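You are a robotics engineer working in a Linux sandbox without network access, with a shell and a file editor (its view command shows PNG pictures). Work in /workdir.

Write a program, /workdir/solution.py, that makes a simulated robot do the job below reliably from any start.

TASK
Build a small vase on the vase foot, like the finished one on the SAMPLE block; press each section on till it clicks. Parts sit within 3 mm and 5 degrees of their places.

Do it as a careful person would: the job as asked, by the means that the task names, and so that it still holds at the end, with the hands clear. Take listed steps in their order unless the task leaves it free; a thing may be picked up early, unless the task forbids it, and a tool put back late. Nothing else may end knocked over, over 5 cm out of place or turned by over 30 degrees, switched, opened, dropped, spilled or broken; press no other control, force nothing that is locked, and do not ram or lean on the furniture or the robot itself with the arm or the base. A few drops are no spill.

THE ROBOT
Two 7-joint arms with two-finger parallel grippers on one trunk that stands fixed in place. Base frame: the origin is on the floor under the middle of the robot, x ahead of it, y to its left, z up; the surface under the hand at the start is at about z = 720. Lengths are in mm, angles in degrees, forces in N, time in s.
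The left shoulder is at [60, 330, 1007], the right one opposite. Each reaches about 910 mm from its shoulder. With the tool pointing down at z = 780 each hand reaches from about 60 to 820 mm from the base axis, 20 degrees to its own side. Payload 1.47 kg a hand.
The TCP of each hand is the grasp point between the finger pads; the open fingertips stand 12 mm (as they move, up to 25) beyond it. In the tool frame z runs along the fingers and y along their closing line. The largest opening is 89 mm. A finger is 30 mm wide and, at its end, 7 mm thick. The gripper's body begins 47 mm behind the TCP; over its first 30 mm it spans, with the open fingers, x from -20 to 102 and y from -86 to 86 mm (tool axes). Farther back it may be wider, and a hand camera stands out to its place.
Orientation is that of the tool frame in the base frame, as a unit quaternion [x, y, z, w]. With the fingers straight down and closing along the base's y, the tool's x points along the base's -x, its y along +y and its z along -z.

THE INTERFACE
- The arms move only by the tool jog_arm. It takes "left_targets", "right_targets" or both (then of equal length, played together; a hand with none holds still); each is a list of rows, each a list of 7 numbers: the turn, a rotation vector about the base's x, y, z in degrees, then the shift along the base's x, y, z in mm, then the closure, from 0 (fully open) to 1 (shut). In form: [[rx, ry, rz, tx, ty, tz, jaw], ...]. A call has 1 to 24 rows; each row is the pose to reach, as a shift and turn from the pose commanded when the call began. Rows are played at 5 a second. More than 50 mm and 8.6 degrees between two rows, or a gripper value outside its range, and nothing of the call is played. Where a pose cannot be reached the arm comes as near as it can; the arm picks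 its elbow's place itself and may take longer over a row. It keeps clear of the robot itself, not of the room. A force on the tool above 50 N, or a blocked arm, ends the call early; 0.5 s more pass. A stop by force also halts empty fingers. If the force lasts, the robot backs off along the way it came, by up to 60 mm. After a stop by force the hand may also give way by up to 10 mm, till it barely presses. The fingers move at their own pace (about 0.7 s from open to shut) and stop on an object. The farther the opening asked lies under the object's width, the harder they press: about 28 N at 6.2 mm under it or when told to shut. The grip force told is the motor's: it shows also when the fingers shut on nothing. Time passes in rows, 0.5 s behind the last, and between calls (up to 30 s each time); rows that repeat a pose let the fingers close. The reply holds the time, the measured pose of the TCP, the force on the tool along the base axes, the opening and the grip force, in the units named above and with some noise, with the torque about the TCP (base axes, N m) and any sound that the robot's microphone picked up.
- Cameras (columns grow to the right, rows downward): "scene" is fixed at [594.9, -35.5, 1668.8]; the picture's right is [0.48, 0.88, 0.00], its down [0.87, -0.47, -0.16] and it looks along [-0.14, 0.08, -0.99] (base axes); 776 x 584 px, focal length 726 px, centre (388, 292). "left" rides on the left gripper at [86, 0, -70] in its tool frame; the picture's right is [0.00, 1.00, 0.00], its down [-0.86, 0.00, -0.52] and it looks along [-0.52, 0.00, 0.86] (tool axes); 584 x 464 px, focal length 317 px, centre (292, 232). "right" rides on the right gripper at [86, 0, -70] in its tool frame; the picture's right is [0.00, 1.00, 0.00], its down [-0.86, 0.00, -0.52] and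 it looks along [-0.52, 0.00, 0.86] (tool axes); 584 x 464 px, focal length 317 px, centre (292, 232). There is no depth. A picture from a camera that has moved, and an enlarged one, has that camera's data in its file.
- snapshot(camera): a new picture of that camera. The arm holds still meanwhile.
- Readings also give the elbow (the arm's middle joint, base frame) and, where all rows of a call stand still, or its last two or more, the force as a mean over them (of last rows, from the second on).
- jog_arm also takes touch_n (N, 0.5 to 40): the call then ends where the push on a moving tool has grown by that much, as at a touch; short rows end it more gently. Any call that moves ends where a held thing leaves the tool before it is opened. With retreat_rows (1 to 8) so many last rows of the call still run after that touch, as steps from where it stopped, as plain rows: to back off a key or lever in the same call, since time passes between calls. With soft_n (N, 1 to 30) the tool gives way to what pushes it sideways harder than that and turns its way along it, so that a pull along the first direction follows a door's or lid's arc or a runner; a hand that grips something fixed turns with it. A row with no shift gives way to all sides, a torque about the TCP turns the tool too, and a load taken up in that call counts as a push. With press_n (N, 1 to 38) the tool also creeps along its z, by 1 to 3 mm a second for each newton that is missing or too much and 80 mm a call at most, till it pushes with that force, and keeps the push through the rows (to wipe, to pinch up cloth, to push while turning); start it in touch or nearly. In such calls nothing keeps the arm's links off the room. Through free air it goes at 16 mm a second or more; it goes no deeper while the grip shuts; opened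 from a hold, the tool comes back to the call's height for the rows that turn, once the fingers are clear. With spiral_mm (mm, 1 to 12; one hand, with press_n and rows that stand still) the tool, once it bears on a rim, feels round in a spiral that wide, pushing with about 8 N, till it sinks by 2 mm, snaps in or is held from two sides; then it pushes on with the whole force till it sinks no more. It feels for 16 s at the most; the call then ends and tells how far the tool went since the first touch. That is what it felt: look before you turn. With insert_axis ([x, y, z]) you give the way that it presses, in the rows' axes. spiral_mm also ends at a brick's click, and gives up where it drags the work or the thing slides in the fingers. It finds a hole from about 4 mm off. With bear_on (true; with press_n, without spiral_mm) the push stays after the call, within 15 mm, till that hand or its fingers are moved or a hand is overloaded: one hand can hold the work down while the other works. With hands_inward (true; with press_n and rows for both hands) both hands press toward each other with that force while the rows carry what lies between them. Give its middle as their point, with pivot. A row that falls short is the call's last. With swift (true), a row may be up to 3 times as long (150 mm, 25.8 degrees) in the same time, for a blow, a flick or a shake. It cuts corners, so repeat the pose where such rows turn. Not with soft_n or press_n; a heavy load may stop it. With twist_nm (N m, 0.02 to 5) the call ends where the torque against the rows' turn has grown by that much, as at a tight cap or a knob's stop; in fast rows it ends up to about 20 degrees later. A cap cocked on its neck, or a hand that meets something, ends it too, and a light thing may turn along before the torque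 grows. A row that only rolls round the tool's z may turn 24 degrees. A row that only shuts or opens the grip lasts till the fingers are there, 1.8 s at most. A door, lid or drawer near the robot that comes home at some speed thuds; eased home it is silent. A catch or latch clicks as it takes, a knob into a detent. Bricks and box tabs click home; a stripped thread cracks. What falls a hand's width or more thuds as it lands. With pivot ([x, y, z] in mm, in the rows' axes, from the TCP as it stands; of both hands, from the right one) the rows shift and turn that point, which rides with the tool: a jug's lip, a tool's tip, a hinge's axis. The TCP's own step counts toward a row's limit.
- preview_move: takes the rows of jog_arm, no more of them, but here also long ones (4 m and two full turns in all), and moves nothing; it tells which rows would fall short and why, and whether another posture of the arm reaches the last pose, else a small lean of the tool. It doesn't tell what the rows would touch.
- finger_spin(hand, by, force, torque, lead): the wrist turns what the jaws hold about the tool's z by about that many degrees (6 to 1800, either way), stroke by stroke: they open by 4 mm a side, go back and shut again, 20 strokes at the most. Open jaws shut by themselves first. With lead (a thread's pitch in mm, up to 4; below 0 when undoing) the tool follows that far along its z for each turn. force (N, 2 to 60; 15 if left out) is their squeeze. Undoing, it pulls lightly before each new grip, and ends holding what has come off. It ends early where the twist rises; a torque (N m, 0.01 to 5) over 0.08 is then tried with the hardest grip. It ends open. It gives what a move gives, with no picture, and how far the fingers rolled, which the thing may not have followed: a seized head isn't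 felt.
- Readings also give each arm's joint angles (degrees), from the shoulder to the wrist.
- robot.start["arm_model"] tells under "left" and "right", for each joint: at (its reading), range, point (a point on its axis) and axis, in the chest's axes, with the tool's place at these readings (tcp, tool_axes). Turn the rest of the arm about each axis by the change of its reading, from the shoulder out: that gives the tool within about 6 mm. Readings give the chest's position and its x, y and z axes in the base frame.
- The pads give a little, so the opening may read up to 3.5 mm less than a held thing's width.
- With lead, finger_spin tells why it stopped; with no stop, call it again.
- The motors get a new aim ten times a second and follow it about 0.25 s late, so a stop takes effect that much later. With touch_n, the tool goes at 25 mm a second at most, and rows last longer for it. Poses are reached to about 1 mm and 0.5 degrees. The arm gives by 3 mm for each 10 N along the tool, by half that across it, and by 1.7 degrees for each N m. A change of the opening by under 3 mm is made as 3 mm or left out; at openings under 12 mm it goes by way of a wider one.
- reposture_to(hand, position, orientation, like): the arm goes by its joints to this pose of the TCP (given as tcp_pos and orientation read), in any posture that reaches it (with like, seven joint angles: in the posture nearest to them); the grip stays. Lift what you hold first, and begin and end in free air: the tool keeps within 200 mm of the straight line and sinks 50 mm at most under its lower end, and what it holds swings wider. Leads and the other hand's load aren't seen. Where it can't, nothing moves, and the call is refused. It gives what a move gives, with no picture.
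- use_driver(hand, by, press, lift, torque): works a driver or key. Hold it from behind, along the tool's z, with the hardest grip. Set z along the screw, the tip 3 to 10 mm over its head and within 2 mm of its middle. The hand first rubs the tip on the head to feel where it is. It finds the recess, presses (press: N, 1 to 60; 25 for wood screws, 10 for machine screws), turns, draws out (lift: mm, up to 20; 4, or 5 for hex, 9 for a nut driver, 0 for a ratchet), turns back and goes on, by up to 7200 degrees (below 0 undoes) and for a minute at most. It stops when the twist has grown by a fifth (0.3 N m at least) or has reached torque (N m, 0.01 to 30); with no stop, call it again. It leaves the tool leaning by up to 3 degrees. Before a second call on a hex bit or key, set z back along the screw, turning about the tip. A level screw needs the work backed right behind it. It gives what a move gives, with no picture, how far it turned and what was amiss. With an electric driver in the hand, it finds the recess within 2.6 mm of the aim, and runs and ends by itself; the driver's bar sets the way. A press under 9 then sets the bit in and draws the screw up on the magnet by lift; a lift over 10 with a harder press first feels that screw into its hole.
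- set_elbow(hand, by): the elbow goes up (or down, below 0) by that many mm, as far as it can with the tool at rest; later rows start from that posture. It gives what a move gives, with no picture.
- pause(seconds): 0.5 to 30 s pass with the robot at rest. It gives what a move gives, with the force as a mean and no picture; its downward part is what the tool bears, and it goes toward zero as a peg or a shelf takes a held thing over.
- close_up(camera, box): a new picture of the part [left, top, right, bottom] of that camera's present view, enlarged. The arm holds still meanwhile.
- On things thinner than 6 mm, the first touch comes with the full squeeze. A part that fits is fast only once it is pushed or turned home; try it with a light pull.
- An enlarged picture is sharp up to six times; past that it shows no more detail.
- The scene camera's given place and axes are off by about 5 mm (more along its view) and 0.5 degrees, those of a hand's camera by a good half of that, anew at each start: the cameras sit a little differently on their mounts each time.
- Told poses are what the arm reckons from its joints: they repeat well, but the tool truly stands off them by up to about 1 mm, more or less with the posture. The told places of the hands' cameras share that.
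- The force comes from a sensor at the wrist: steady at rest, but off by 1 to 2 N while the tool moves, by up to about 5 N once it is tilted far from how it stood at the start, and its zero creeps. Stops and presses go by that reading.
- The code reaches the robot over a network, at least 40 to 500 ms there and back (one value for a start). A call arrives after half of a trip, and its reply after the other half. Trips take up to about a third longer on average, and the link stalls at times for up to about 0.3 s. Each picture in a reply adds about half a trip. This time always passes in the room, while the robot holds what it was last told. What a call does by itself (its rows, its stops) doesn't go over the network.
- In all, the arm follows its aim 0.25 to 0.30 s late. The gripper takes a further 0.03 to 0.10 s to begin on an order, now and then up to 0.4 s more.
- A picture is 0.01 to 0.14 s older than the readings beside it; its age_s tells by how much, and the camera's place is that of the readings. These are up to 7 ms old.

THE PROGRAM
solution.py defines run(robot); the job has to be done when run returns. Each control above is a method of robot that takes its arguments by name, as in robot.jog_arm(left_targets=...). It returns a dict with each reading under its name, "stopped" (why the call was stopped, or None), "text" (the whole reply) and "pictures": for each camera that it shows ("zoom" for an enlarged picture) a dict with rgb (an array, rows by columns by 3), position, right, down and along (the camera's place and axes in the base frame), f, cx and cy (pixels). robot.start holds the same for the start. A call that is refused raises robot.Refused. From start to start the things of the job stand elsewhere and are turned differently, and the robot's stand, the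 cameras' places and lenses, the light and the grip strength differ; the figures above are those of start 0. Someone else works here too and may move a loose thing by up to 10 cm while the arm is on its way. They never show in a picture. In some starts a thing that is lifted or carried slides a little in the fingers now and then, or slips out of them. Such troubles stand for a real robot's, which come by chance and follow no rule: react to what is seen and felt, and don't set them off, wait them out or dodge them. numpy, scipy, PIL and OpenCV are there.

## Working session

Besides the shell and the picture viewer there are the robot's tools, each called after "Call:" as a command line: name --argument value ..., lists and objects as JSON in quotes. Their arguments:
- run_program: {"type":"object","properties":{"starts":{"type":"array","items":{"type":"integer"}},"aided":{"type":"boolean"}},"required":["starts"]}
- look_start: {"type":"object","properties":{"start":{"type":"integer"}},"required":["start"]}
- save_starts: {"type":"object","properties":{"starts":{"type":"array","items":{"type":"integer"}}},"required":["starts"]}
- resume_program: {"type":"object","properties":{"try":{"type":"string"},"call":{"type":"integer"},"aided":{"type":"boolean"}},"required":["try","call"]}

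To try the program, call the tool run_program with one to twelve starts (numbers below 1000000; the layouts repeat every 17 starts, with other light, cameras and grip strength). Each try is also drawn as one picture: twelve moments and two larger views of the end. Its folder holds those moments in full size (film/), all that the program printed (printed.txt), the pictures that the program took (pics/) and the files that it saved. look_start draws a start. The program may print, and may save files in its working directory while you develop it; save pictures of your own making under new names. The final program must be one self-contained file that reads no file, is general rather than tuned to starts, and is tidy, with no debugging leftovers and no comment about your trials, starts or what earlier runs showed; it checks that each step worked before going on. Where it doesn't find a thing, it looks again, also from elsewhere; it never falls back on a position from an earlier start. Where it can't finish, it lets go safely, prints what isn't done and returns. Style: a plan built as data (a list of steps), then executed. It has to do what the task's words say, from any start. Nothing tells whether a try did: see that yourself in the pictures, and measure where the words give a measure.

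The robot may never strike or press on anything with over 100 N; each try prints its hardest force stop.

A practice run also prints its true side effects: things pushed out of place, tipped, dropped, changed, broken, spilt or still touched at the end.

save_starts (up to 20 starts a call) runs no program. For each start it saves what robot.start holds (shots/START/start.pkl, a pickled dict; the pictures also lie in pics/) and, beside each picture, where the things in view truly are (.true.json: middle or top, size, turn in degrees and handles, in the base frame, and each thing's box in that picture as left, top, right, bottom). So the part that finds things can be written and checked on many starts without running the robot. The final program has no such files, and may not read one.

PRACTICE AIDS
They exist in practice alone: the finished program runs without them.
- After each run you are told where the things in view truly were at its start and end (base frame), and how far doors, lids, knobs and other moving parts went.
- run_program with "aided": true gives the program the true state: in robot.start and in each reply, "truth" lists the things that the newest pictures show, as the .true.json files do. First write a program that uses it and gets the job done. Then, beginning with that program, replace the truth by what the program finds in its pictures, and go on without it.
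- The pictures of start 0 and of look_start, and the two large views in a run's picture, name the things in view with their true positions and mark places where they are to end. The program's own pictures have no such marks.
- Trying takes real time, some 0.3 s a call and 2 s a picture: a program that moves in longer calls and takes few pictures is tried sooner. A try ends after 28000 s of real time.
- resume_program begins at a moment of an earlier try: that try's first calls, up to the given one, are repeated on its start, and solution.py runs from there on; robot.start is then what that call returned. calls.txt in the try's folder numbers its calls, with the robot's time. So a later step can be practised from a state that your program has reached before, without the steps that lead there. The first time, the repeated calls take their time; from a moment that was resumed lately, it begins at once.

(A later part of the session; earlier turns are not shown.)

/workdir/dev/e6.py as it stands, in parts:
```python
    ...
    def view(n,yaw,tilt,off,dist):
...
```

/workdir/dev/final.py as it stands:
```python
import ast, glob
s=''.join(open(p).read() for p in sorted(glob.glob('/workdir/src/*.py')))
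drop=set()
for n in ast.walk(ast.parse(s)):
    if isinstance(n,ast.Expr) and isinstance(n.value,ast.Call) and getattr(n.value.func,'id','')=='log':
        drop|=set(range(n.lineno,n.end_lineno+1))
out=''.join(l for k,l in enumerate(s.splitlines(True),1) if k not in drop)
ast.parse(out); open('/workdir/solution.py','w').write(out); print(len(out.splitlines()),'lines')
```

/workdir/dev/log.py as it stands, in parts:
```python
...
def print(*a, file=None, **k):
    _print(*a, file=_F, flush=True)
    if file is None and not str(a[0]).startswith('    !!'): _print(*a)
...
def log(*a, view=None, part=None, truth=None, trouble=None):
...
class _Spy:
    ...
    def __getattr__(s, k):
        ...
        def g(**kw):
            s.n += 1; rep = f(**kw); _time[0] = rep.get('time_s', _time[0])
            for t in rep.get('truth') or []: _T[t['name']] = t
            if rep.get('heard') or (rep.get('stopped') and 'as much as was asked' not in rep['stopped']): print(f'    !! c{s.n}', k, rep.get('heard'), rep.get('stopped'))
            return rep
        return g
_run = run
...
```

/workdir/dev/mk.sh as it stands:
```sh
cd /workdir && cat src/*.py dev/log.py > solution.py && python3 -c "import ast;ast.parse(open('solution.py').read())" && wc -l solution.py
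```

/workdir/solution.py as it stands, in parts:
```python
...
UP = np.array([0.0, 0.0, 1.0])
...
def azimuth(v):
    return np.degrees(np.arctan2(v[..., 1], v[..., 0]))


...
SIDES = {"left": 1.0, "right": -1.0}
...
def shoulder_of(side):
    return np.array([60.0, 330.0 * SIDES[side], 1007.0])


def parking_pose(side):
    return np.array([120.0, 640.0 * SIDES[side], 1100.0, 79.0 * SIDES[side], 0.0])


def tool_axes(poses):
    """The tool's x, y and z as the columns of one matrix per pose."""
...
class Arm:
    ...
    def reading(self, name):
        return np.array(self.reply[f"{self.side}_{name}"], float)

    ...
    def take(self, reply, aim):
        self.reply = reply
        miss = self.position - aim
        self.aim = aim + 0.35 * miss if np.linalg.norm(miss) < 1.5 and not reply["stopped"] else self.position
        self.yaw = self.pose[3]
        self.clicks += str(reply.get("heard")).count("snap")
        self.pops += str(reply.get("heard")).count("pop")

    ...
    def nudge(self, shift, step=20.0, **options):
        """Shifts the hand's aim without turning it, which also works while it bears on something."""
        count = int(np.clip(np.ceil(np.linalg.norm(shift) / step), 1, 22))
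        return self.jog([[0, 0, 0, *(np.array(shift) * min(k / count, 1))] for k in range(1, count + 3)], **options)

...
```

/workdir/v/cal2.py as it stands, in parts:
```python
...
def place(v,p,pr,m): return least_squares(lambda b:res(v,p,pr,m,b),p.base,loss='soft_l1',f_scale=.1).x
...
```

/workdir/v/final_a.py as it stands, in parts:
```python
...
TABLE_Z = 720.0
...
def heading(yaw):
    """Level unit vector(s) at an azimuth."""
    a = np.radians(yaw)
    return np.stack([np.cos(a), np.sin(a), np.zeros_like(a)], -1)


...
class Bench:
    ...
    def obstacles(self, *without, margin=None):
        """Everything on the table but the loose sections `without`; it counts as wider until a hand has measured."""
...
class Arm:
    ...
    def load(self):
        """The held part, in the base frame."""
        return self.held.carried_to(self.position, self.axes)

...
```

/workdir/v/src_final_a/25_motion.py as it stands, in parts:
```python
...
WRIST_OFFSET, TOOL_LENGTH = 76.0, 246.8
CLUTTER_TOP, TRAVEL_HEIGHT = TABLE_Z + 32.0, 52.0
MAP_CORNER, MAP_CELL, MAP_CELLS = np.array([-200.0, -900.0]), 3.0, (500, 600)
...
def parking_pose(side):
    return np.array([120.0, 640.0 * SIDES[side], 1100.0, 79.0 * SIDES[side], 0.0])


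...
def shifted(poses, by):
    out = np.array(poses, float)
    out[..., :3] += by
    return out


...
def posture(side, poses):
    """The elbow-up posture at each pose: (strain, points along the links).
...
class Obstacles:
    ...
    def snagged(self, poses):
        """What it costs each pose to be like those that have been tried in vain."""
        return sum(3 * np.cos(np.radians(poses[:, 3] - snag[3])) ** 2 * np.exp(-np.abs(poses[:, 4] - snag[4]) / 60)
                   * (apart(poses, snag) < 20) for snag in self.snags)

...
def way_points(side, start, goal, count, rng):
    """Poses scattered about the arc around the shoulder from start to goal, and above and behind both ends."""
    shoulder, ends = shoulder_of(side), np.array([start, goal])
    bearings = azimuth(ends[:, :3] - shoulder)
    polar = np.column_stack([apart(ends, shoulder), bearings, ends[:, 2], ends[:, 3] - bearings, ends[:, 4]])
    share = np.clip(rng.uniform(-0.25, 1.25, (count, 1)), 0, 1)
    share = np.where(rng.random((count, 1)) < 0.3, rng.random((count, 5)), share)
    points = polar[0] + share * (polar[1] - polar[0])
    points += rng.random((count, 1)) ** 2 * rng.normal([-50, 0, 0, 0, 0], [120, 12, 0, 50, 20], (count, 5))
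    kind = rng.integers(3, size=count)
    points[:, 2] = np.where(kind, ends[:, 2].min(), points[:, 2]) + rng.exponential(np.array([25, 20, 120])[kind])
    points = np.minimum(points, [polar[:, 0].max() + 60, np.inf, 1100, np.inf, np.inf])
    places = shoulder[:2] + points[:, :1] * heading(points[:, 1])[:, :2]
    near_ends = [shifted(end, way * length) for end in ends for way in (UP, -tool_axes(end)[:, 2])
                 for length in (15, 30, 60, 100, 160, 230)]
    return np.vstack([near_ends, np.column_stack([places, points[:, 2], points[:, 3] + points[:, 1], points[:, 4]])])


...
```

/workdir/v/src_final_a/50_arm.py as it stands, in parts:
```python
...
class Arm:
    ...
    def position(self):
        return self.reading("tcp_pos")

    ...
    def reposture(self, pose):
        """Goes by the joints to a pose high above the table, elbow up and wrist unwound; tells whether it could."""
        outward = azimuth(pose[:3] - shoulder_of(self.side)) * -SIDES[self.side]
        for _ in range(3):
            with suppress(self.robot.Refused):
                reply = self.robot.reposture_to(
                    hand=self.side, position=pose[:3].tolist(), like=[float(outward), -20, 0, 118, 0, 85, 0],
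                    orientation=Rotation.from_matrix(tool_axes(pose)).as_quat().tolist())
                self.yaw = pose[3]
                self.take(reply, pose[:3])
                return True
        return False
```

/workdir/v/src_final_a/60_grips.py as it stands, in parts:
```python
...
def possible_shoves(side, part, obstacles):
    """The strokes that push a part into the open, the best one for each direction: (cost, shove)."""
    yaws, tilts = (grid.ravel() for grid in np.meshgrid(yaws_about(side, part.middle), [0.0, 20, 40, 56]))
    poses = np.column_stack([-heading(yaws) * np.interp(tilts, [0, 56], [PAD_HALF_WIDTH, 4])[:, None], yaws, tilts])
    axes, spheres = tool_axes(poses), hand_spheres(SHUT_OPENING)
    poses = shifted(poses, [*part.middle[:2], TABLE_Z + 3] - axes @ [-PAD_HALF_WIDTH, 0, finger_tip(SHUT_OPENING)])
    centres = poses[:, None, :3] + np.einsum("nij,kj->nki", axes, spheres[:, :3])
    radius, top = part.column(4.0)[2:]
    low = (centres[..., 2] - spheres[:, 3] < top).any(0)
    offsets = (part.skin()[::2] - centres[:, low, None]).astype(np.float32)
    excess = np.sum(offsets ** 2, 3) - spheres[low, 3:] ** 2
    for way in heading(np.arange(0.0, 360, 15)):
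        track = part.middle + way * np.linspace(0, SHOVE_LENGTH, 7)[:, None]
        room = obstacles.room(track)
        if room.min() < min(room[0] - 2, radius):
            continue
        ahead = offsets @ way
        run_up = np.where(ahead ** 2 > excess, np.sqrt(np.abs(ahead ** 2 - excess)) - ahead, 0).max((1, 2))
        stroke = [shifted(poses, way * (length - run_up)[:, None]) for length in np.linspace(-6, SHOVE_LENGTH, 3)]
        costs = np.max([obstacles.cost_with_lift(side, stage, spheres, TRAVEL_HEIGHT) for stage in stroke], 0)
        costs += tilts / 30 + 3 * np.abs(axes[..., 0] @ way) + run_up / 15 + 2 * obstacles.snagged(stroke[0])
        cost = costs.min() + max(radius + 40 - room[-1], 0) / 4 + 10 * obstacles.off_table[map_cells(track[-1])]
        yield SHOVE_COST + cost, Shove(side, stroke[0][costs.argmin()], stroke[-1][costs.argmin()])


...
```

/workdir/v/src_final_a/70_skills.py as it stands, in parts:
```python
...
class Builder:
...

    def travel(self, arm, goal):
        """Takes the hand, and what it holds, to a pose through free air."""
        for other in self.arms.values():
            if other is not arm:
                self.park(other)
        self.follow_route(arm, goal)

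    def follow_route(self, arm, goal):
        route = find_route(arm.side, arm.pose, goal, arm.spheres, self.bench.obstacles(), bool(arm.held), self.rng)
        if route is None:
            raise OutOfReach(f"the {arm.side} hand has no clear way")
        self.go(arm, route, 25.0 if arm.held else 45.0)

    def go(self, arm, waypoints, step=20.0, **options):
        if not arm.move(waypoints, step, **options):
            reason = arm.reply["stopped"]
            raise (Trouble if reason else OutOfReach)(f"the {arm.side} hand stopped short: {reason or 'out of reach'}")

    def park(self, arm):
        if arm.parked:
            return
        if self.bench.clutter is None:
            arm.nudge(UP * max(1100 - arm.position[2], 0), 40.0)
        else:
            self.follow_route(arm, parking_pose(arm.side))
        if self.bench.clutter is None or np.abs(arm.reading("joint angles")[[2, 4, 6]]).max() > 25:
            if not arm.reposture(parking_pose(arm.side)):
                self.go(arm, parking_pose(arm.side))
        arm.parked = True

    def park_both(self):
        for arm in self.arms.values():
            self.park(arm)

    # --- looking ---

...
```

View /workdir/runs/029_start94/film.png

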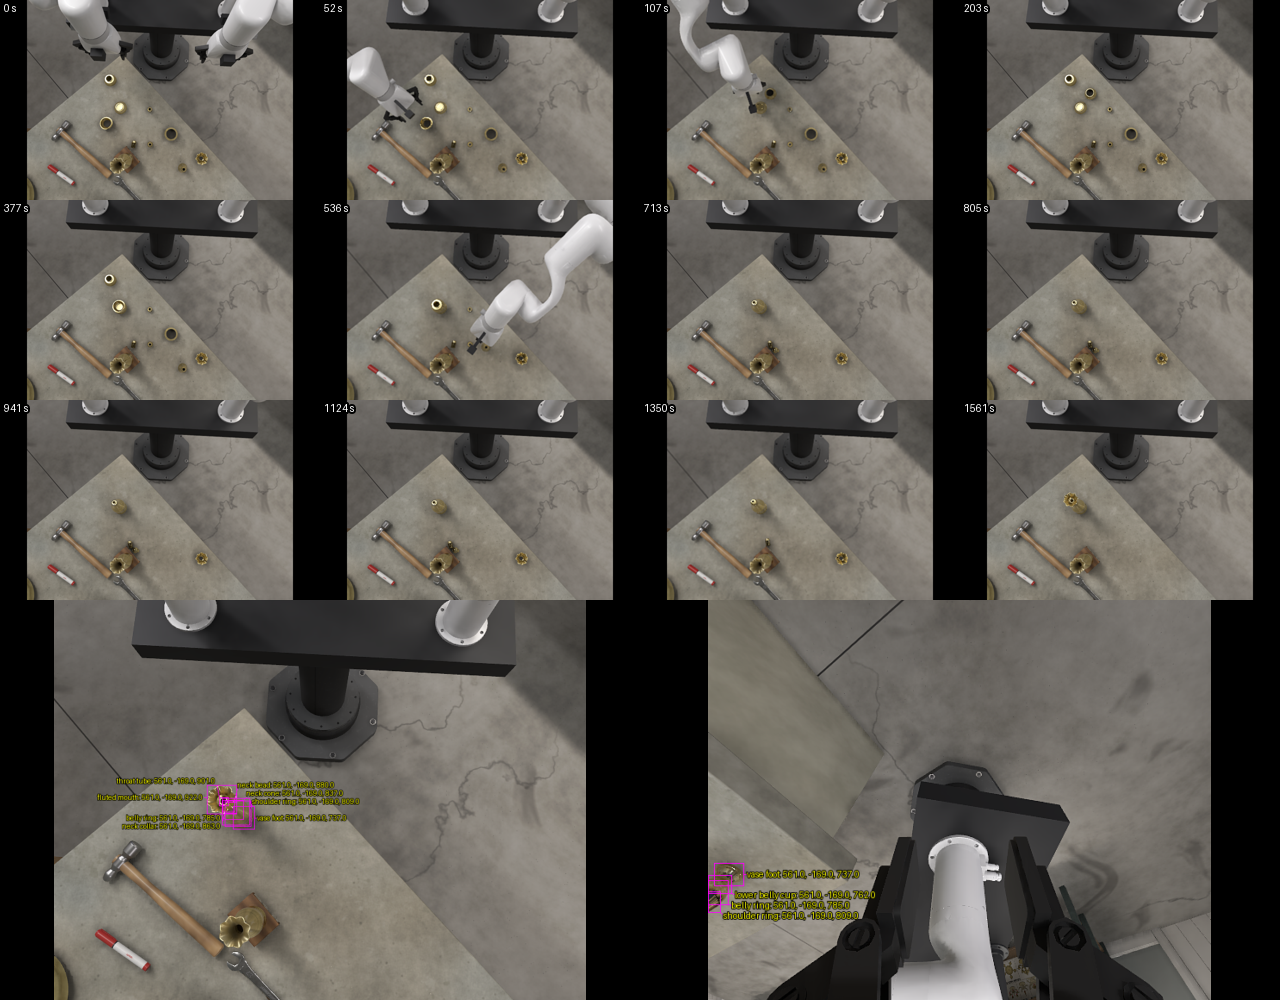

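```bash
cd /workdir && python3 - <<'E'
import glob, json, numpy as np
from PIL import Image, ImageDraw
d='/workdir/runs/029_start94/'
ims=[]
for n in (361,383,397,410,424,436,448,460,473,486,499,511,524,546):
    best=None
    for k in range(n+1,n+7):
        f=glob.glob(d+f'pics/{k:03d}_*.json')
        if not f: continue
        j=json.load(open(f[0])); P=np.array(j['position']); A=np.array([j['right'],j['down'],j['along']])
        if P[2]<1400: continue
        s=A@(np.array([720,-80,732])-P); uv=j['f']*s[:2]/s[2]+[j['cx'],j['cy']]
        e=np.linalg.norm(uv-[388,292])
        if best is None or e<best[0]: best=(e,f[0][:-5]+'.png',uv,j['f']/s[2])
    _,p,uv,sc=best
    im=Image.open(p).convert('RGB').crop([int(x) for x in (*(uv-55*sc),*(uv+55*sc))]).resize((270,270),Image.LANCZOS)
    ImageDraw.Draw(im).text((4,4),str(n),fill='yellow'); ims.append(im)
W=Image.new('RGB',(270*7,540))
for i,im in enumerate(ims): W.paste(im,(270*(i%7),270*(i//7)))
W.save('/workdir/v/m1.jpg')
E
sed -n '383,424p' runs/029_start94/calls.txt | awk '{printf "%s:%s:%s ", $1,$2,$4}'; ls runs/029_start94/pics | grep -E "^(38[3-9]|39|4|5[0-3])" | grep png | grep -v scene | head -0
```

```text
383:848.8:jog_arm 384:852.6:reposture_to 385:852.9:snapshot 386:854.1:close_up 387:854.9:close_up 388:855.3:close_up 389:855.7:close_up 390:874.0:jog_arm 391:880.0:jog_arm 392:882.4:jog_arm 393:886.6:jog_arm 394:888.6:jog_arm 395:893.9:jog_arm 396:895.5:jog_arm 397:895.8:snapshot 398:897.1:close_up 399:897.9:close_up 400:898.3:close_up 401:898.7:close_up 402:916.3:jog_arm 403:922.5:jog_arm 404:925.5:jog_arm 405:929.8:jog_arm 406:931.8:jog_arm 407:937.9:jog_arm 408:941.1:jog_arm 409:941.4:snapshot 410:942.6:close_up 411:943.5:close_up 412:943.9:close_up 413:944.3:close_up 414:962.1:jog_arm 415:967.5:jog_arm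 416:969.1:jog_arm 417:973.9:jog_arm 418:975.9:jog_arm 419:981.2:jog_arm 420:982.4:jog_arm 421:982.6:snapshot 422:983.9:close_up 423:984.7:close_up 424:985.2:close_up 
```

View /workdir/v/m1.jpg

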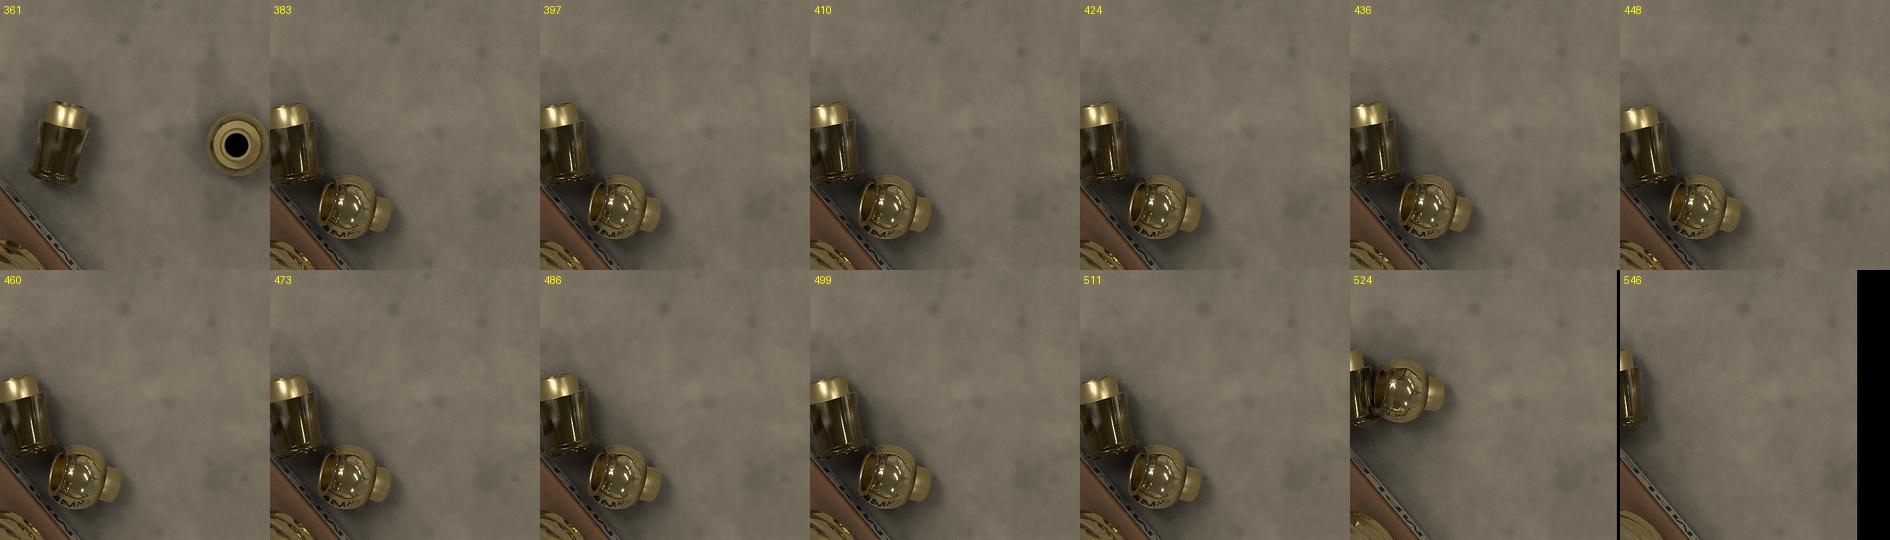

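```bash
cd /workdir && cat > dev/x11.py <<'E'

def run(robot):
    np.set_printoptions(precision=0, suppress=True, linewidth=200)
    class A(Arm):
        def __init__(s, robot, side):
            s.robot, s.side, s.reply = robot, side, robot.start
            s.asked_opening = 50; s.aim = s.position; s.yaw = 90.; s.held = None; s.clicks = s.pops = 0
    a = A(robot, 'right')
    def show(t): print(t, a.pose, 'j', a.reading('joint angles'), 'elbow', a.reading('elbow'), a.reply['time_s'], 'OOR' * ('out of reach' in a.reply['text']), a.reply.get('stopped') or '')
    def rp(pose):
        try:
            outward = azimuth(pose[:3] - shoulder_of(a.side)) * -SIDES[a.side]
            r = robot.reposture_to(hand=a.side, position=pose[:3].tolist(), like=[float(outward), -20, 0, 118, 0, 85, 0], orientation=Rotation.from_matrix(tool_axes(pose)).as_quat().tolist())
            a.yaw = pose[3]; a.take(r, pose[:3]); show('  done')
            return True
        except robot.Refused as e: print('  refused', pose, str(e)[:300])
    show('start')
    a.nudge(UP * 300, 30); show('up')
    for pose in (parking_pose('right'), np.array([480, -330, 1100, 0, 0.]), np.array([380, -10, 1100, 45, 0.]), np.array([200, 100, 1100, 72, 0.]), a.pose, np.array([380, -10, 1100, 45, 0.]), np.array([480, -330, 1100, 0, 0.]), parking_pose('right')):
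        rp(pose)
E
python3 dev/final.py; cat dev/x11.py >> solution.py
```

```text
2091 lines
```

Call:
resume_program --try "029_start103" --call 151

```text
start 103: the program ran to its end; ended at 324 s after 9 calls; force stops 0; side effects: none; picture: runs/032_start103/film.png
truly, at the start (base frame, mm): vase foot middle [412.0, 36.0, 737.0], turned -112.0 degrees; lower belly cup middle [290.0, 116.0, 736.0], turned -180.0 degrees; belly ring middle [366.0, 360.0, 736.0], turned 153.0 degrees; shoulder ring middle [297.0, 193.0, 736.0], turned -99.0 degrees; neck cone middle [252.0, 425.0, 740.0], turned -164.0 degrees; neck collar middle [449.0, 238.0, 733.0], turned -135.0 degrees; neck bead middle [367.0, 490.0, 733.0], turned -58.0 degrees; throat tube middle [243.0, 44.0, 730.0], turned -143.0 degrees; fluted mouth middle [439.0, 563.0, 734.0], turned -18.0 degrees; hammer middle [610.0, 170.0, 736.0], turned -82.0 degrees; small sample vase middle [490.0, 320.0, 857.0], turned -90.0 degrees; sample block middle [490.0, 320.0, 734.0], turned -90.0 degrees; spanner middle [570.0, 450.0, 725.0], turned -85.0 degrees; marker pen middle [740.0, 180.0, 729.0], turned -75.0 degrees; dot punch middle [714.0, 530.0, 789.0], turned -90.0 degrees
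truly, at the end (base frame, mm): vase foot middle [412.0, 36.0, 737.0], turned -112.0 degrees; lower belly cup middle [412.0, 36.0, 762.0], turned 164.0 degrees; belly ring middle [412.0, 36.0, 785.0], turned 73.0 degrees; shoulder ring middle [412.0, 36.0, 809.0], turned -119.0 degrees; neck cone middle [252.0, 425.0, 740.0], turned -164.0 degrees; neck collar middle [449.0, 238.0, 733.0], turned -135.0 degrees; neck bead middle [367.0, 490.0, 733.0], turned -58.0 degrees; throat tube middle [243.0, 44.0, 730.0], turned -143.0 degrees; fluted mouth middle [439.0, 563.0, 734.0], turned -18.0 degrees
start [258. 422. 805. 106.  20.] j [ -99. -111.   21.   47.  172.   98.  -38.] elbow [126. -46. 948.] 299.0 OOR 
up [258. 420. 945. 105.  20.] j [-103.  -88.   21.   27.  169.  101.  -35.] elbow [ 146.  -51. 1065.] 301.0 OOR 
  done [ 121. -641. 1100.  -79.   -0.] j [-76. -31.  -2. 123.  -1.  87.   2.] elbow [  32. -229. 1286.] 306.6  
  done [ 481. -330. 1100.   -0.    0.] j [ -1. -11.   1. 107.   0.  84.   0.] elbow [  56. -329. 1305.] 309.3  
  done [ 380.  -10. 1100.   45.   -0.] j [ 42.  -5.   3. 100.   0.  84.  -0.] elbow [  80. -309. 1303.] 311.4  
  done [ 200.  100. 1100.   72.   -0.] j [ 70.  -5.   3. 100.  -0.  84.   0.] elbow [  68. -303. 1303.] 312.9  
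  done [259. 419. 946. 105.  20.] j [ 69.  65.  11.  27.   1.  72. -33.] elbow [ 152.  -58. 1086.] 315.5  
  done [ 380.  -10. 1100.   45.   -0.] j [ 48.  -5.  -3. 100.  -0.  84.   0.] elbow [  81. -310. 1303.] 318.8  
  done [ 479. -330. 1099.    0.    0.] j [  1. -11.  -0. 107.  -0.  84.   0.] elbow [  55. -331. 1305.] 320.7  
  done [ 120. -640. 1100.  -79.   -0.] j [-76. -31.  -2. 124.  -1.  87.   1.] elbow [  33. -228. 1285.] 324.1
```

```bash
cd /workdir && python3 - <<'E'
def sub(p, pairs):
    s=open(p).read()
    for a,b in pairs:
        assert s.count(a)==1,(p,a,s.count(a))
        s=s.replace(a,b)
    open(p,'w').write(s)
sub('src/25_motion.py',[
('CLUTTER_TOP, TRAVEL_HEIGHT = TABLE_Z + 32.0, 52.0','CLUTTER_TOP, TRAVEL_HEIGHT, HIGH_UP = TABLE_Z + 32.0, 52.0, 1100.0'),
('''    return np.array([120.0, 640.0 * SIDES[side], 1100.0, 79.0 * SIDES[side], 0.0])
''','''    return np.array([120.0, 640.0 * SIDES[side], HIGH_UP, 79.0 * SIDES[side], 0.0])


def raised_pose(side, place):
    """An easy pose high above the table, on the way from the shoulder to a place."""
    yaw = SIDES[side] * np.clip(SIDES[side] * azimuth(place - shoulder_of(side)), -50, 79)
    return np.array([*(shoulder_of(side) + 440 * heading(yaw))[:2], HIGH_UP, yaw, 0.0])
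'''),
('[polar[:, 0].max() + 60, np.inf, 1100, np.inf, np.inf]','[polar[:, 0].max() + 60, np.inf, HIGH_UP, np.inf, np.inf]'),
])
sub('src/50_arm.py',[
('''                self.yaw = pose[3]
                self.take(reply, pose[:3])
                return True
        return False
''','''                self.yaw, self.parked = pose[3], False
                self.take(reply, pose[:3])
                return True
        return False

    def raise_elbow(self):
        """Swings the elbow back up, where the routes take it to be, if it has strayed from there."""
        planned = posture(self.side, self.pose[None])[1][0, -1]
        log("elbow", np.linalg.norm(planned - self.reading("elbow")), self.pose.round(), self.reading("joint angles").round())
        if np.linalg.norm(planned - self.reading("elbow")) > 90:
            self.take(self.robot.set_elbow(hand=self.side, by=100), self.aim)
            log("raised", np.linalg.norm(planned - self.reading("elbow")), self.pose.round(), self.reading("joint angles").round())
'''),
])
s=open('src/70_skills.py').read()
old=s[s.index("    def travel(self, arm, goal):"):s.index("    def follow_route(self, arm, goal):")]
new='''    def travel(self, arm, goal):
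        """Takes the hand, and what it holds, to a pose through free air; from high up it first swings round."""
        for other in self.arms.values():
            if other is not arm:
                self.park(other)
        if arm.position[2] > HIGH_UP - 10 and not arm.held:
            arm.reposture(raised_pose(arm.side, goal[:3]))
        self.follow_route(arm, goal)
        arm.raise_elbow()

'''
old2=s[s.index("    def park(self, arm):"):s.index("    def park_both(self):")]
new2='''    def park(self, arm):
        """Takes a hand high up, by a planned route or else straight, and swings it out of the scene camera's view."""
        if arm.parked:
            return
        if self.bench.clutter is not None:
            with suppress(OutOfReach):
                self.follow_route(arm, raised_pose(arm.side, arm.position))
        if arm.position[2] < HIGH_UP - 10:
            log("lift", arm.pose)
            with suppress(OutOfReach):
                self.go(arm, shifted(arm.pose, UP * (HIGH_UP - arm.position[2])), touch_n=8)
        if not arm.reposture(parking_pose(arm.side)):
            log("REFUSED")
            self.go(arm, parking_pose(arm.side))
        arm.parked = True

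'''
sub('src/70_skills.py',[(old,new),(old2,new2)])
sub('src/60_grips.py',[('run_up / 15 + 2 * obstacles.snagged(stroke[0])','run_up / 15 + 4 * obstacles.snagged(stroke[0])')])
sub('dev/log.py',[("            return rep\n","            if k == 'jog_arm' and 'out of reach' in rep['text']: print(f'    !! c{s.n} OOR', rep['text'][rep['text'].find('out of reach') - 80:][:260].replace('\\n', ' '), rep['left_tcp_pos'], rep['left_joint angles'], rep['right_tcp_pos'], rep['right_joint angles'])\n            return rep\n")])
E
sh dev/mk.sh
```

```text
2182 solution.py
```

Call:
run_program --starts '[103,98,95,86,97,94]' --aided true

```text
start 103: the program ran to its end; ended at 1826 s after 632 calls; force stops 0; side effects: bud throat on the floor; picture: runs/033_start103/film.png
truly, at the start (base frame, mm): vase foot middle [412.0, 36.0, 737.0], turned -112.0 degrees; lower belly cup middle [290.0, 116.0, 736.0], turned -180.0 degrees; belly ring middle [366.0, 360.0, 736.0], turned 153.0 degrees; shoulder ring middle [297.0, 193.0, 736.0], turned -99.0 degrees; neck cone middle [252.0, 425.0, 740.0], turned -164.0 degrees; neck collar middle [449.0, 238.0, 733.0], turned -135.0 degrees; neck bead middle [367.0, 490.0, 733.0], turned -58.0 degrees; throat tube middle [243.0, 44.0, 730.0], turned -143.0 degrees; fluted mouth middle [439.0, 563.0, 734.0], turned -18.0 degrees; hammer middle [610.0, 170.0, 736.0], turned -82.0 degrees; small sample vase middle [490.0, 320.0, 857.0], turned -90.0 degrees; sample block middle [490.0, 320.0, 734.0], turned -90.0 degrees; spanner middle [570.0, 450.0, 725.0], turned -85.0 degrees; marker pen middle [740.0, 180.0, 729.0], turned -75.0 degrees; dot punch middle [714.0, 530.0, 789.0], turned -90.0 degrees
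truly, at the end (base frame, mm): vase foot middle [413.0, 38.0, 737.0], turned -112.0 degrees; belly ring middle [413.0, 38.0, 785.0], turned -168.0 degrees; shoulder ring middle [413.0, 38.0, 809.0], turned -119.0 degrees; neck cone middle [413.0, 38.0, 837.0], turned 91.0 degrees; neck collar middle [413.0, 38.0, 863.0], turned 155.0 degrees; neck bead middle [413.0, 38.0, 880.0], turned -114.0 degrees; throat tube middle [440.0, -50.0, 10.0], turned -26.0 degrees; fluted mouth middle [439.0, 563.0, 734.0], turned -18.0 degrees
truly, parts that move: vice screw bar turns from 0 (shut) to 200 (open) degrees: 0 at the start, 0 to 0 on the way, 0 at the end; vice jaw slides from 0 (shut) to 80 (open) mm: 0 at the start, 0 to 0 on the way, 0 at the end
put on the neck bead: the left hand stopped short: stopped in row 6 (left hand): the held thing left the tool; the commanded pose is now the measured one
put on the throat tube: the right hand stopped short: stopped in row 6 (right hand): the held thing left the tool; the commanded pose is now the measured one
put on the throat tube: the throat tube is not where it seemed to be
put on the throat tube: the throat tube is nowhere to be seen
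put on the throat tube: the throat tube is nowhere to be seen
put on the throat tube: the throat tube is not where it seemed to be
put on the throat tube: the throat tube is nowhere to be seen
put on the throat tube: the throat tube is not where it seemed to be
put on the throat tube: the throat tube is nowhere to be seen
Not done: put on the throat tube; press home the throat tube; put on the fluted mouth; press home the fluted mouth

start 98: the program ran to its end; ended at 617 s after 408 calls; force stops 0; side effects: none; picture: runs/033_start98/film.png
truly, at the start (base frame, mm): vase foot middle [591.0, -148.0, 737.0], turned 120.0 degrees; lower belly cup middle [511.0, -209.0, 736.0], turned -37.0 degrees; belly ring middle [722.0, 108.0, 736.0], turned -9.0 degrees; shoulder ring middle [327.0, -197.0, 736.0], turned -108.0 degrees; neck cone middle [520.0, 61.0, 740.0], turned 169.0 degrees; neck collar middle [452.0, -12.0, 733.0], turned 2.0 degrees; neck bead middle [523.0, -60.0, 733.0], turned -55.0 degrees; throat tube middle [411.0, -91.0, 730.0], turned 134.0 degrees; fluted mouth middle [596.0, 159.0, 734.0], turned -151.0 degrees; small sample vase middle [679.0, -85.0, 857.0], turned -135.0 degrees; hammer middle [658.0, -276.0, 736.0], turned -127.0 degrees; sample block middle [679.0, -85.0, 734.0], turned -135.0 degrees
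truly, at the end (base frame, mm): vase foot middle [591.0, -147.0, 737.0], turned 122.0 degrees; lower belly cup middle [591.0, -147.0, 761.0], turned -59.0 degrees; belly ring middle [591.0, -147.0, 785.0], turned -12.0 degrees; shoulder ring middle [591.0, -147.0, 809.0], turned -11.0 degrees; neck cone middle [591.0, -147.0, 837.0], turned 121.0 degrees; neck collar middle [591.0, -147.0, 862.0], turned -50.0 degrees; neck bead middle [591.0, -147.0, 880.0], turned -127.0 degrees; throat tube middle [591.0, -147.0, 901.0], turned -147.0 degrees; fluted mouth middle [591.0, -147.0, 922.0], turned -174.0 degrees
The vase is built; every section clicked.

start 95: the program ran to its end; ended at 612 s after 368 calls; force stops 0; side effects: none; picture: runs/033_start95/film.png
truly, at the start (base frame, mm): vase foot middle [528.0, -54.0, 737.0], turned -5.0 degrees; lower belly cup middle [344.0, -84.0, 736.0], turned -12.0 degrees; belly ring middle [782.0, 123.0, 736.0], turned -133.0 degrees; shoulder ring middle [651.0, 13.0, 736.0], turned -109.0 degrees; neck cone middle [697.0, 157.0, 740.0], turned -43.0 degrees; neck collar middle [463.0, -240.0, 733.0], turned -81.0 degrees; neck bead middle [495.0, 35.0, 733.0], turned -89.0 degrees; throat tube middle [459.0, -106.0, 730.0], turned 91.0 degrees; fluted mouth middle [580.0, 163.0, 734.0], turned -9.0 degrees; small sample vase middle [714.0, -49.0, 857.0], turned -135.0 degrees; hammer middle [693.0, -240.0, 736.0], turned -127.0 degrees; sample block middle [714.0, -49.0, 734.0], turned -135.0 degrees
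truly, at the end (base frame, mm): vase foot middle [530.0, -55.0, 737.0], turned -2.0 degrees; lower belly cup middle [530.0, -55.0, 762.0], turned 7.0 degrees; belly ring middle [530.0, -55.0, 785.0], turned 162.0 degrees; shoulder ring middle [530.0, -55.0, 809.0], turned -148.0 degrees; neck cone middle [530.0, -55.0, 837.0], turned -67.0 degrees; neck collar middle [530.0, -55.0, 863.0], turned -65.0 degrees; neck bead middle [530.0, -55.0, 880.0], turned 159.0 degrees; throat tube middle [530.0, -55.0, 901.0], turned -63.0 degrees; fluted mouth middle [530.0, -55.0, 922.0], turned -30.0 degrees
The vase is built; every section clicked.

start 86: the program ran to its end; ended at 814 s after 454 calls; force stops 0; side effects: none; picture: runs/033_start86/film.png
truly, at the start (base frame, mm): vase foot middle [412.0, 36.0, 737.0], turned -112.0 degrees; lower belly cup middle [290.0, 116.0, 736.0], turned -180.0 degrees; belly ring middle [366.0, 360.0, 736.0], turned 153.0 degrees; shoulder ring middle [297.0, 193.0, 736.0], turned -99.0 degrees; neck cone middle [252.0, 425.0, 740.0], turned -164.0 degrees; neck collar middle [449.0, 238.0, 733.0], turned -135.0 degrees; neck bead middle [366.0, 490.0, 733.0], turned -58.0 degrees; throat tube middle [243.0, 44.0, 730.0], turned -143.0 degrees; fluted mouth middle [439.0, 563.0, 734.0], turned -18.0 degrees; hammer middle [610.0, 170.0, 736.0], turned -82.0 degrees; small sample vase middle [490.0, 320.0, 857.0], turned -90.0 degrees; sample block middle [490.0, 320.0, 734.0], turned -90.0 degrees; marker pen middle [740.0, 180.0, 729.0], turned -75.0 degrees; spanner middle [570.0, 450.0, 725.0], turned -85.0 degrees; dot punch middle [714.0, 530.0, 789.0], turned -90.0 degrees; ring punch middle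 [714.0, 410.0, 790.0], turned -90.0 degrees
truly, at the end (base frame, mm): vase foot middle [413.0, 37.0, 737.0], turned -112.0 degrees; lower belly cup middle [413.0, 37.0, 762.0], turned 164.0 degrees; belly ring middle [413.0, 37.0, 785.0], turned 73.0 degrees; shoulder ring middle [413.0, 37.0, 809.0], turned -118.0 degrees; neck cone middle [413.0, 37.0, 837.0], turned 91.0 degrees; neck collar middle [413.0, 37.0, 863.0], turned 153.0 degrees; neck bead middle [413.0, 37.0, 880.0], turned -125.0 degrees; throat tube middle [413.0, 37.0, 901.0], turned -100.0 degrees; fluted mouth middle [413.0, 37.0, 922.0], turned -88.0 degrees
put on the throat tube: the right hand stopped short: stopped in row 5 (right hand): the held thing left the tool; the commanded pose is now the measured one
put on the throat tube: the left hand stopped short: stopped in row 5 (left hand): the held thing left the tool; the commanded pose is now the measured one
The vase is built; every section clicked.

start 97: the program ran to its end; ended at 556 s after 358 calls; force stops 0; side effects: none; picture: runs/033_start97/film.png
truly, at the start (base frame, mm): vase foot middle [377.0, 345.0, 737.0], turned -4.0 degrees; lower belly cup middle [282.0, 124.0, 736.0], turned 158.0 degrees; belly ring middle [391.0, 449.0, 736.0], turned -22.0 degrees; shoulder ring middle [414.0, 134.0, 736.0], turned -160.0 degrees; neck cone middle [291.0, 345.0, 740.0], turned -26.0 degrees; neck collar middle [362.0, 220.0, 733.0], turned -48.0 degrees; neck bead middle [362.0, 599.0, 733.0], turned -8.0 degrees; throat tube middle [427.0, 238.0, 730.0], turned -82.0 degrees; fluted mouth middle [295.0, 465.0, 734.0], turned -21.0 degrees; small sample vase middle [540.0, 370.0, 857.0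], turned -90.0 degrees; sample block middle [540.0, 370.0, 734.0], turned -90.0 degrees; hammer middle [660.0, 220.0, 736.0], turned -82.0 degrees
truly, at the end (base frame, mm): vase foot middle [379.0, 345.0, 737.0], turned -5.0 degrees; lower belly cup middle [379.0, 345.0, 761.0], turned 80.0 degrees; belly ring middle [379.0, 345.0, 785.0], turned -41.0 degrees; shoulder ring middle [379.0, 345.0, 809.0], turned -130.0 degrees; neck cone middle [379.0, 345.0, 837.0], turned 48.0 degrees; neck collar middle [379.0, 345.0, 862.0], turned -104.0 degrees; neck bead middle [379.0, 345.0, 880.0], turned -46.0 degrees; throat tube middle [379.0, 345.0, 900.0], turned -70.0 degrees; fluted mouth middle [379.0, 345.0, 922.0], turned -46.0 degrees
The vase is built; every section clicked.

start 94: the program ran to its end; ended at 760 s after 412 calls; force stops 0; side effects: none; picture: runs/033_start94/film.png
truly, at the start (base frame, mm): vase foot middle [560.0, -169.0, 737.0], turned 64.0 degrees; lower belly cup middle [635.0, -223.0, 736.0], turned -128.0 degrees; belly ring middle [667.0, 65.0, 736.0], turned 99.0 degrees; shoulder ring middle [433.0, -227.0, 736.0], turned -126.0 degrees; neck cone middle [811.0, 123.0, 740.0], turned -115.0 degrees; neck collar middle [562.0, -35.0, 733.0], turned -37.0 degrees; neck bead middle [716.0, -25.0, 733.0], turned -144.0 degrees; throat tube middle [719.0, -97.0, 730.0], turned -10.0 degrees; fluted mouth middle [765.0, 201.0, 734.0], turned 27.0 degrees; small sample vase middle [785.0, -120.0, 857.0], turned -135.0 degrees
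truly, at the end (base frame, mm): vase foot middle [561.0, -169.0, 737.0], turned 63.0 degrees; lower belly cup middle [561.0, -169.0, 762.0], turned -120.0 degrees; belly ring middle [561.0, -169.0, 785.0], turned 44.0 degrees; shoulder ring middle [561.0, -169.0, 809.0], turned -117.0 degrees; neck cone middle [561.0, -169.0, 837.0], turned -99.0 degrees; neck collar middle [561.0, -169.0, 863.0], turned -51.0 degrees; neck bead middle [561.0, -169.0, 880.0], turned -138.0 degrees; throat tube middle [561.0, -169.0, 901.0], turned 62.0 degrees; fluted mouth middle [561.0, -169.0, 922.0], turned -7.0 degrees
put on the belly ring: the belly ring is not where it seemed to be
The vase is built; every section clicked.
```

```bash
cd /workdir; for d in runs/033_start*; do echo "### $d"; grep -E "OOR|REFUSED|EXC| lift |raised" $d/log.txt | cut -c1-330 | head -14; grep " elbow " $d/log.txt | awk '{print $4}' | sort -n | awk '{a[NR]=$1} END {print "n",NR,"med",a[int(NR/2)],"p90",a[int(NR*0.9)],"max",a[NR]}'; done; sed -n '/put on the throat tube 0/,/put on the throat tube 2/p' runs/033_start103/log.txt | grep -vE "found " | cut -c1-220
```

```text
### runs/033_start103
[0s c0] lift [ 368.6   551.7  1049.3   179.89    0.11]
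[7s c2] lift [ 461.    39.4  993.7 -180.     0. ]
[431s c228] raised 51.19 [342.  38. 932.  -0.  28.] [ 27. -22.  27. 150. -23.  35.  70.]
[447s c235] raised 21.83 [390. 108. 940. -75.  50.] [  29.  -25.   -9.  157.   71.   38. -111.]
n 103 med 3.54 p90 31.6 max 224.65
### runs/033_start86
[0s c0] lift [ 398.    534.3  1072.6  -179.89   -0.  ]
[6s c2] lift [ 457.2   72.9  974.8 -180.     0. ]
[55s c28] raised 69.44 [314. 127. 808. 106.  28.] [ 18.  22.  40. 132.  30.  15. -80.]
[395s c242] raised 49.45 [345.  36. 932.   0.  28.] [ 27. -21.  27. 149. -24.  35.  71.]
[410s c249] raised 71.66 [391. 107. 941. -75.  50.] [  50.  -28.  -28.  158.   63.   29. -106.]
n 62 med 11.8 p90 50.94 max 221.29
### runs/033_start94
[0s c0] lift [ 422.5   190.3  1028.9  -179.77   -0.11]
[8s c2] lift [ 432.4 -164.2 1047.  -180.     0. ]
[59s c29] raised 50.77 [ 591. -273.  808.   51.   28.] [-27.  21.  30. 128.  37.  18. -84.]
[216s c112] raised 50.33 [ 367. -209.  808.  -16.   28.] [ 84.  33. -22. 109. -26.  24.  74.]
[232s c120] raised 152.44 [ 433. -154.  816.  -92.   50.] [  -4.   46.   58.  118.   58.    4. -115.]
[598s c323] raised 20.35 [688. -92. 823. -10.  56.] [ 42.  49.  -9.  83. -98.  17. 119.]
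n 56 med 9.36 p90 55.58 max 272.4
### runs/033_start95
[0s c0] lift [ 385.3  256.  1057.8 -180.     0. ]
[6s c2] lift [ 429.6 -173.3 1048.1 -180.     0. ]
[65s c35] raised 62.49 [349. -15. 816. -91.  50.] [ -21.   15.   61.  145.   98.   27. -147.]
[520s c310] raised 25.29 [510. -78. 986.  51.  87.] [ 74.  56. -15.  64. -63. 106. 120.]
n 47 med 7.92 p90 28.89 max 134.23
### runs/033_start97
[0s c0] lift [ 286.7  434.8 1048.5 -180.     0. ]
[6s c2] lift [ 389.9   37.2 1049.4 -180.     0. ]
[159s c97] raised 42.62 [352. 121. 808.  11.  28.] [ -7. -11.  48. 160. -56.  17. 104.]
[459s c293] raised 53.87 [368. 223. 955. 125.  92.] [  20.   42.   24.   98.   83.   77. -136.]
n 52 med 17.23 p90 51.5 max 129.66
### runs/033_start98
[0s c0] lift [ 416.8  198.8 1076.6 -180.     0. ]
[6s c2] lift [ 435.7 -155.4 1030.7 -180.     0. ]
[168s c109] raised 31.71 [ 264. -169.  808.  -23.   28.] [ 90.  21. -20. 127. -45.  20.  90.]
[513s c339] raised 57.84 [ 477. -101.  956.   18.   87.] [ 92.  35. -28. 106. -79.  74. 137.]
n 54 med 5.59 p90 54.65 max 203.34
[549s c287] ===== put on the throat tube 0
[554s c291]    stack 0.96
[554s c293]    search throat tube [((0.58), ([237.,  37., 730.]), 86), ((0.51), ([237.,  37., 730.]), 86)]
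[554s c293] survey [] {'fluted mouth': (([439., 563., 734.]), 0), 'throat tube': (([242.,  43., 730.]), 86)} [412.5   37.76 720.  ]
[554s c293] choose 11.17 ('right', ([232.19,  66.09, 747.12, 114.12,   0.  ])) 5.89 ('right', 'ends', ([242.35,  43.39, 745.35,  24.12,   0.  ]), None, None)
[554s c293] viewpoints throat tube 0.0 {0: 1.3}
[575s c295] elbow 5.99 [187.  18. 820.  24.   0.] [ 51.  -4.  19. 148.   2.  35.  44.]
[575s c296] sight throat tube [248.1   28.84 729.04] [-0.5  -0.6  -0.04] 0.52 [] cover 0.84 #55
[577s c297] elbow 14.43 [242.  42. 780.  24.   0.] [ 48.  10.  15. 140.  -6.  30.  44.]
[577s c298] sight throat tube [249.67  29.98 729.58] [1.54 1.12 0.5 ] 0.52 [] cover 0.83 #56
[577s c298] both [235.08  56.97 728.96] [-0.12  0.41 -0.04] [-0.42  0.9   0.05] 0.21 0.41 edges 182.73 TRUE [243.0, 44.0, 730.0] 87
[582s c300] down [ 0.83 -0.11  0.  ] [0.1 0.1 0.2] None
[584s c301] grip 30.7 30.65 [ 0.83 -0.11  0.  ] [ 0.   0.1 -0.1] 27.3
[586s c302] set down [292.97 161.48 748.62 -25.29   0.  ]
[590s c303] elbow 10.81 [293. 162. 778. -25.   0.] [ 60.  29.   5. 111.  -4.  40.  93.]
[597s c305] put [ 0.03  0.52 -2.72] [0.2 0.2 0.3] stopped in row 19 (right hand): the force on the tool changed by as much as was asked; the commanded pose now lies on the row's line, as far along as the tool got
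[608s c311]    stack 0.97
[608s c313]    search throat tube [((0.56), ([288., 155., 730.]), 86), ((0.49), ([288., 155., 730.]), 86)]
[608s c313] survey [] {'fluted mouth': (([439., 563., 734.]), 0), 'throat tube': (([293., 161., 730.]), 86)} [412.49  37.74 720.  ]
[608s c313] choose 2.39 ('right', ([303.96, 183.85, 747.12,  64.82,   0.  ])) -2.11 None
[608s c313] viewpoints throat tube 0.0 {0: 1.4}
[627s c315] elbow 17.42 [278. 130. 797.  65.   0.] [ 55.  22.  10. 119.  -6.  39.   4.]
[627s c316] sight throat tube [286.99 147.89 730.02] [0.13 0.38 0.94] 0.49 [] cover 0.86 #57
[629s c317] elbow 16.52 [304. 184. 781.  65.  -0.] [ 58.  33.   7. 104.  -6.  43.   3.]
[629s c318] sight throat tube [287.46 148.57 730.9 ] [0.62 0.98 1.83] 0.49 [] cover 0.79 #58
[629s c318] both [300.2  175.43 732.11] [ 0.06 -0.03 -0.  ] [0.43 0.9  0.05] 0.48 0.51 edges 327.87 TRUE [294.0, 161.0, 730.0] 87
[634s c320] down [ 0.07 -0.13 -0.19] [0.1 0.3 0. ] None
[636s c321] grip 15.2 16.3 [ 0.07 -0.23 -0.09] [ 0.2  0.4 -0.2] 27.8
[638s c322] yaw 151.21 [425.87  30.39 945.92 151.21  86.94]
[638s c322] viewpoints neck bead 86.94 {60: 10.5, 87: 7.6}
    !! c324 jog_arm thud, thud stopped in row 6 (right hand): the held thing left the tool; the commanded pose is now the measured one
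put on the throat tube: the right hand stopped short: stopped in row 6 (right hand): the held thing left the tool; the commanded pose is now the measured one
[646s c324] ===== put on the throat tube 1
[646s c324] recover 0.0 [457.3 -75.4 955.8] [444.14 -68.28 914.97]
    !! c325 jog_arm thud, thud, thud, thud None
[661s c331]    stack 0.97
[661s c333]    search throat tube []
[661s c333] survey ['throat tube'] {'fluted mouth': (([439., 563., 734.]), 0)} [412.5   37.75 720.  ]
[661s c333] viewpoints throat tube 0.0 {0: 1.2}
[683s c335] elbow 3.47 [366.  77. 965. -40.  -0.] [ 36. -13.   3. 131.   1.  62.  -1.]
[683s c336] sight throat tube [414.29  34.88 883.34] [ 1.79 -2.87 -2.01] 0.16 [] cover 0.75 #59
[686s c337] elbow 9.23 [ 357.   33. 1080.  -45.   25.] [ 41. -31.   3. 136.   2.  50.  -2.]
[686s c337] lookout left [ 356.98   33.02 1080.    -45.     25.  ]
[686s c338]    search throat tube []
[697s c342] elbow 4.23 [ 357.  -33. 1080.   45.   25.] [ 44. -30.   1. 135.   1.  50.  -1.]
[697s c342] lookout right [ 356.98  -33.02 1080.     45.     25.  ]
[697s c346]    search throat tube [((0.45), ([ 682., -304.,  734.]), 121), ((0.24), ([ 636., -118.,  734.]), 117), ((0.31), ([ 815., -122.,  737.]), 48)]
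[697s c346] choose inf None 9.46 ('right', 'girth', ([ 675.54, -304.2 ,  747.03,   -0.13,    0.  ]), None, None)
[697s c346] viewpoints throat tube 0.0 {0: 1.2}
[733s c347] elbow 35.98 [ 651. -329.  829.   -0.   -0.] [ 15.  33. -18.  96.  12.  52.  -7.]
[733s c348] sight throat tube [ 681.19 -305.71  722.79] [-13.7   -1.46 -19.44] 0.05 [] cover 0.0 #60
put on the throat tube: the throat tube is not where it seemed to be
[733s c348] ===== put on the throat tube 2
```

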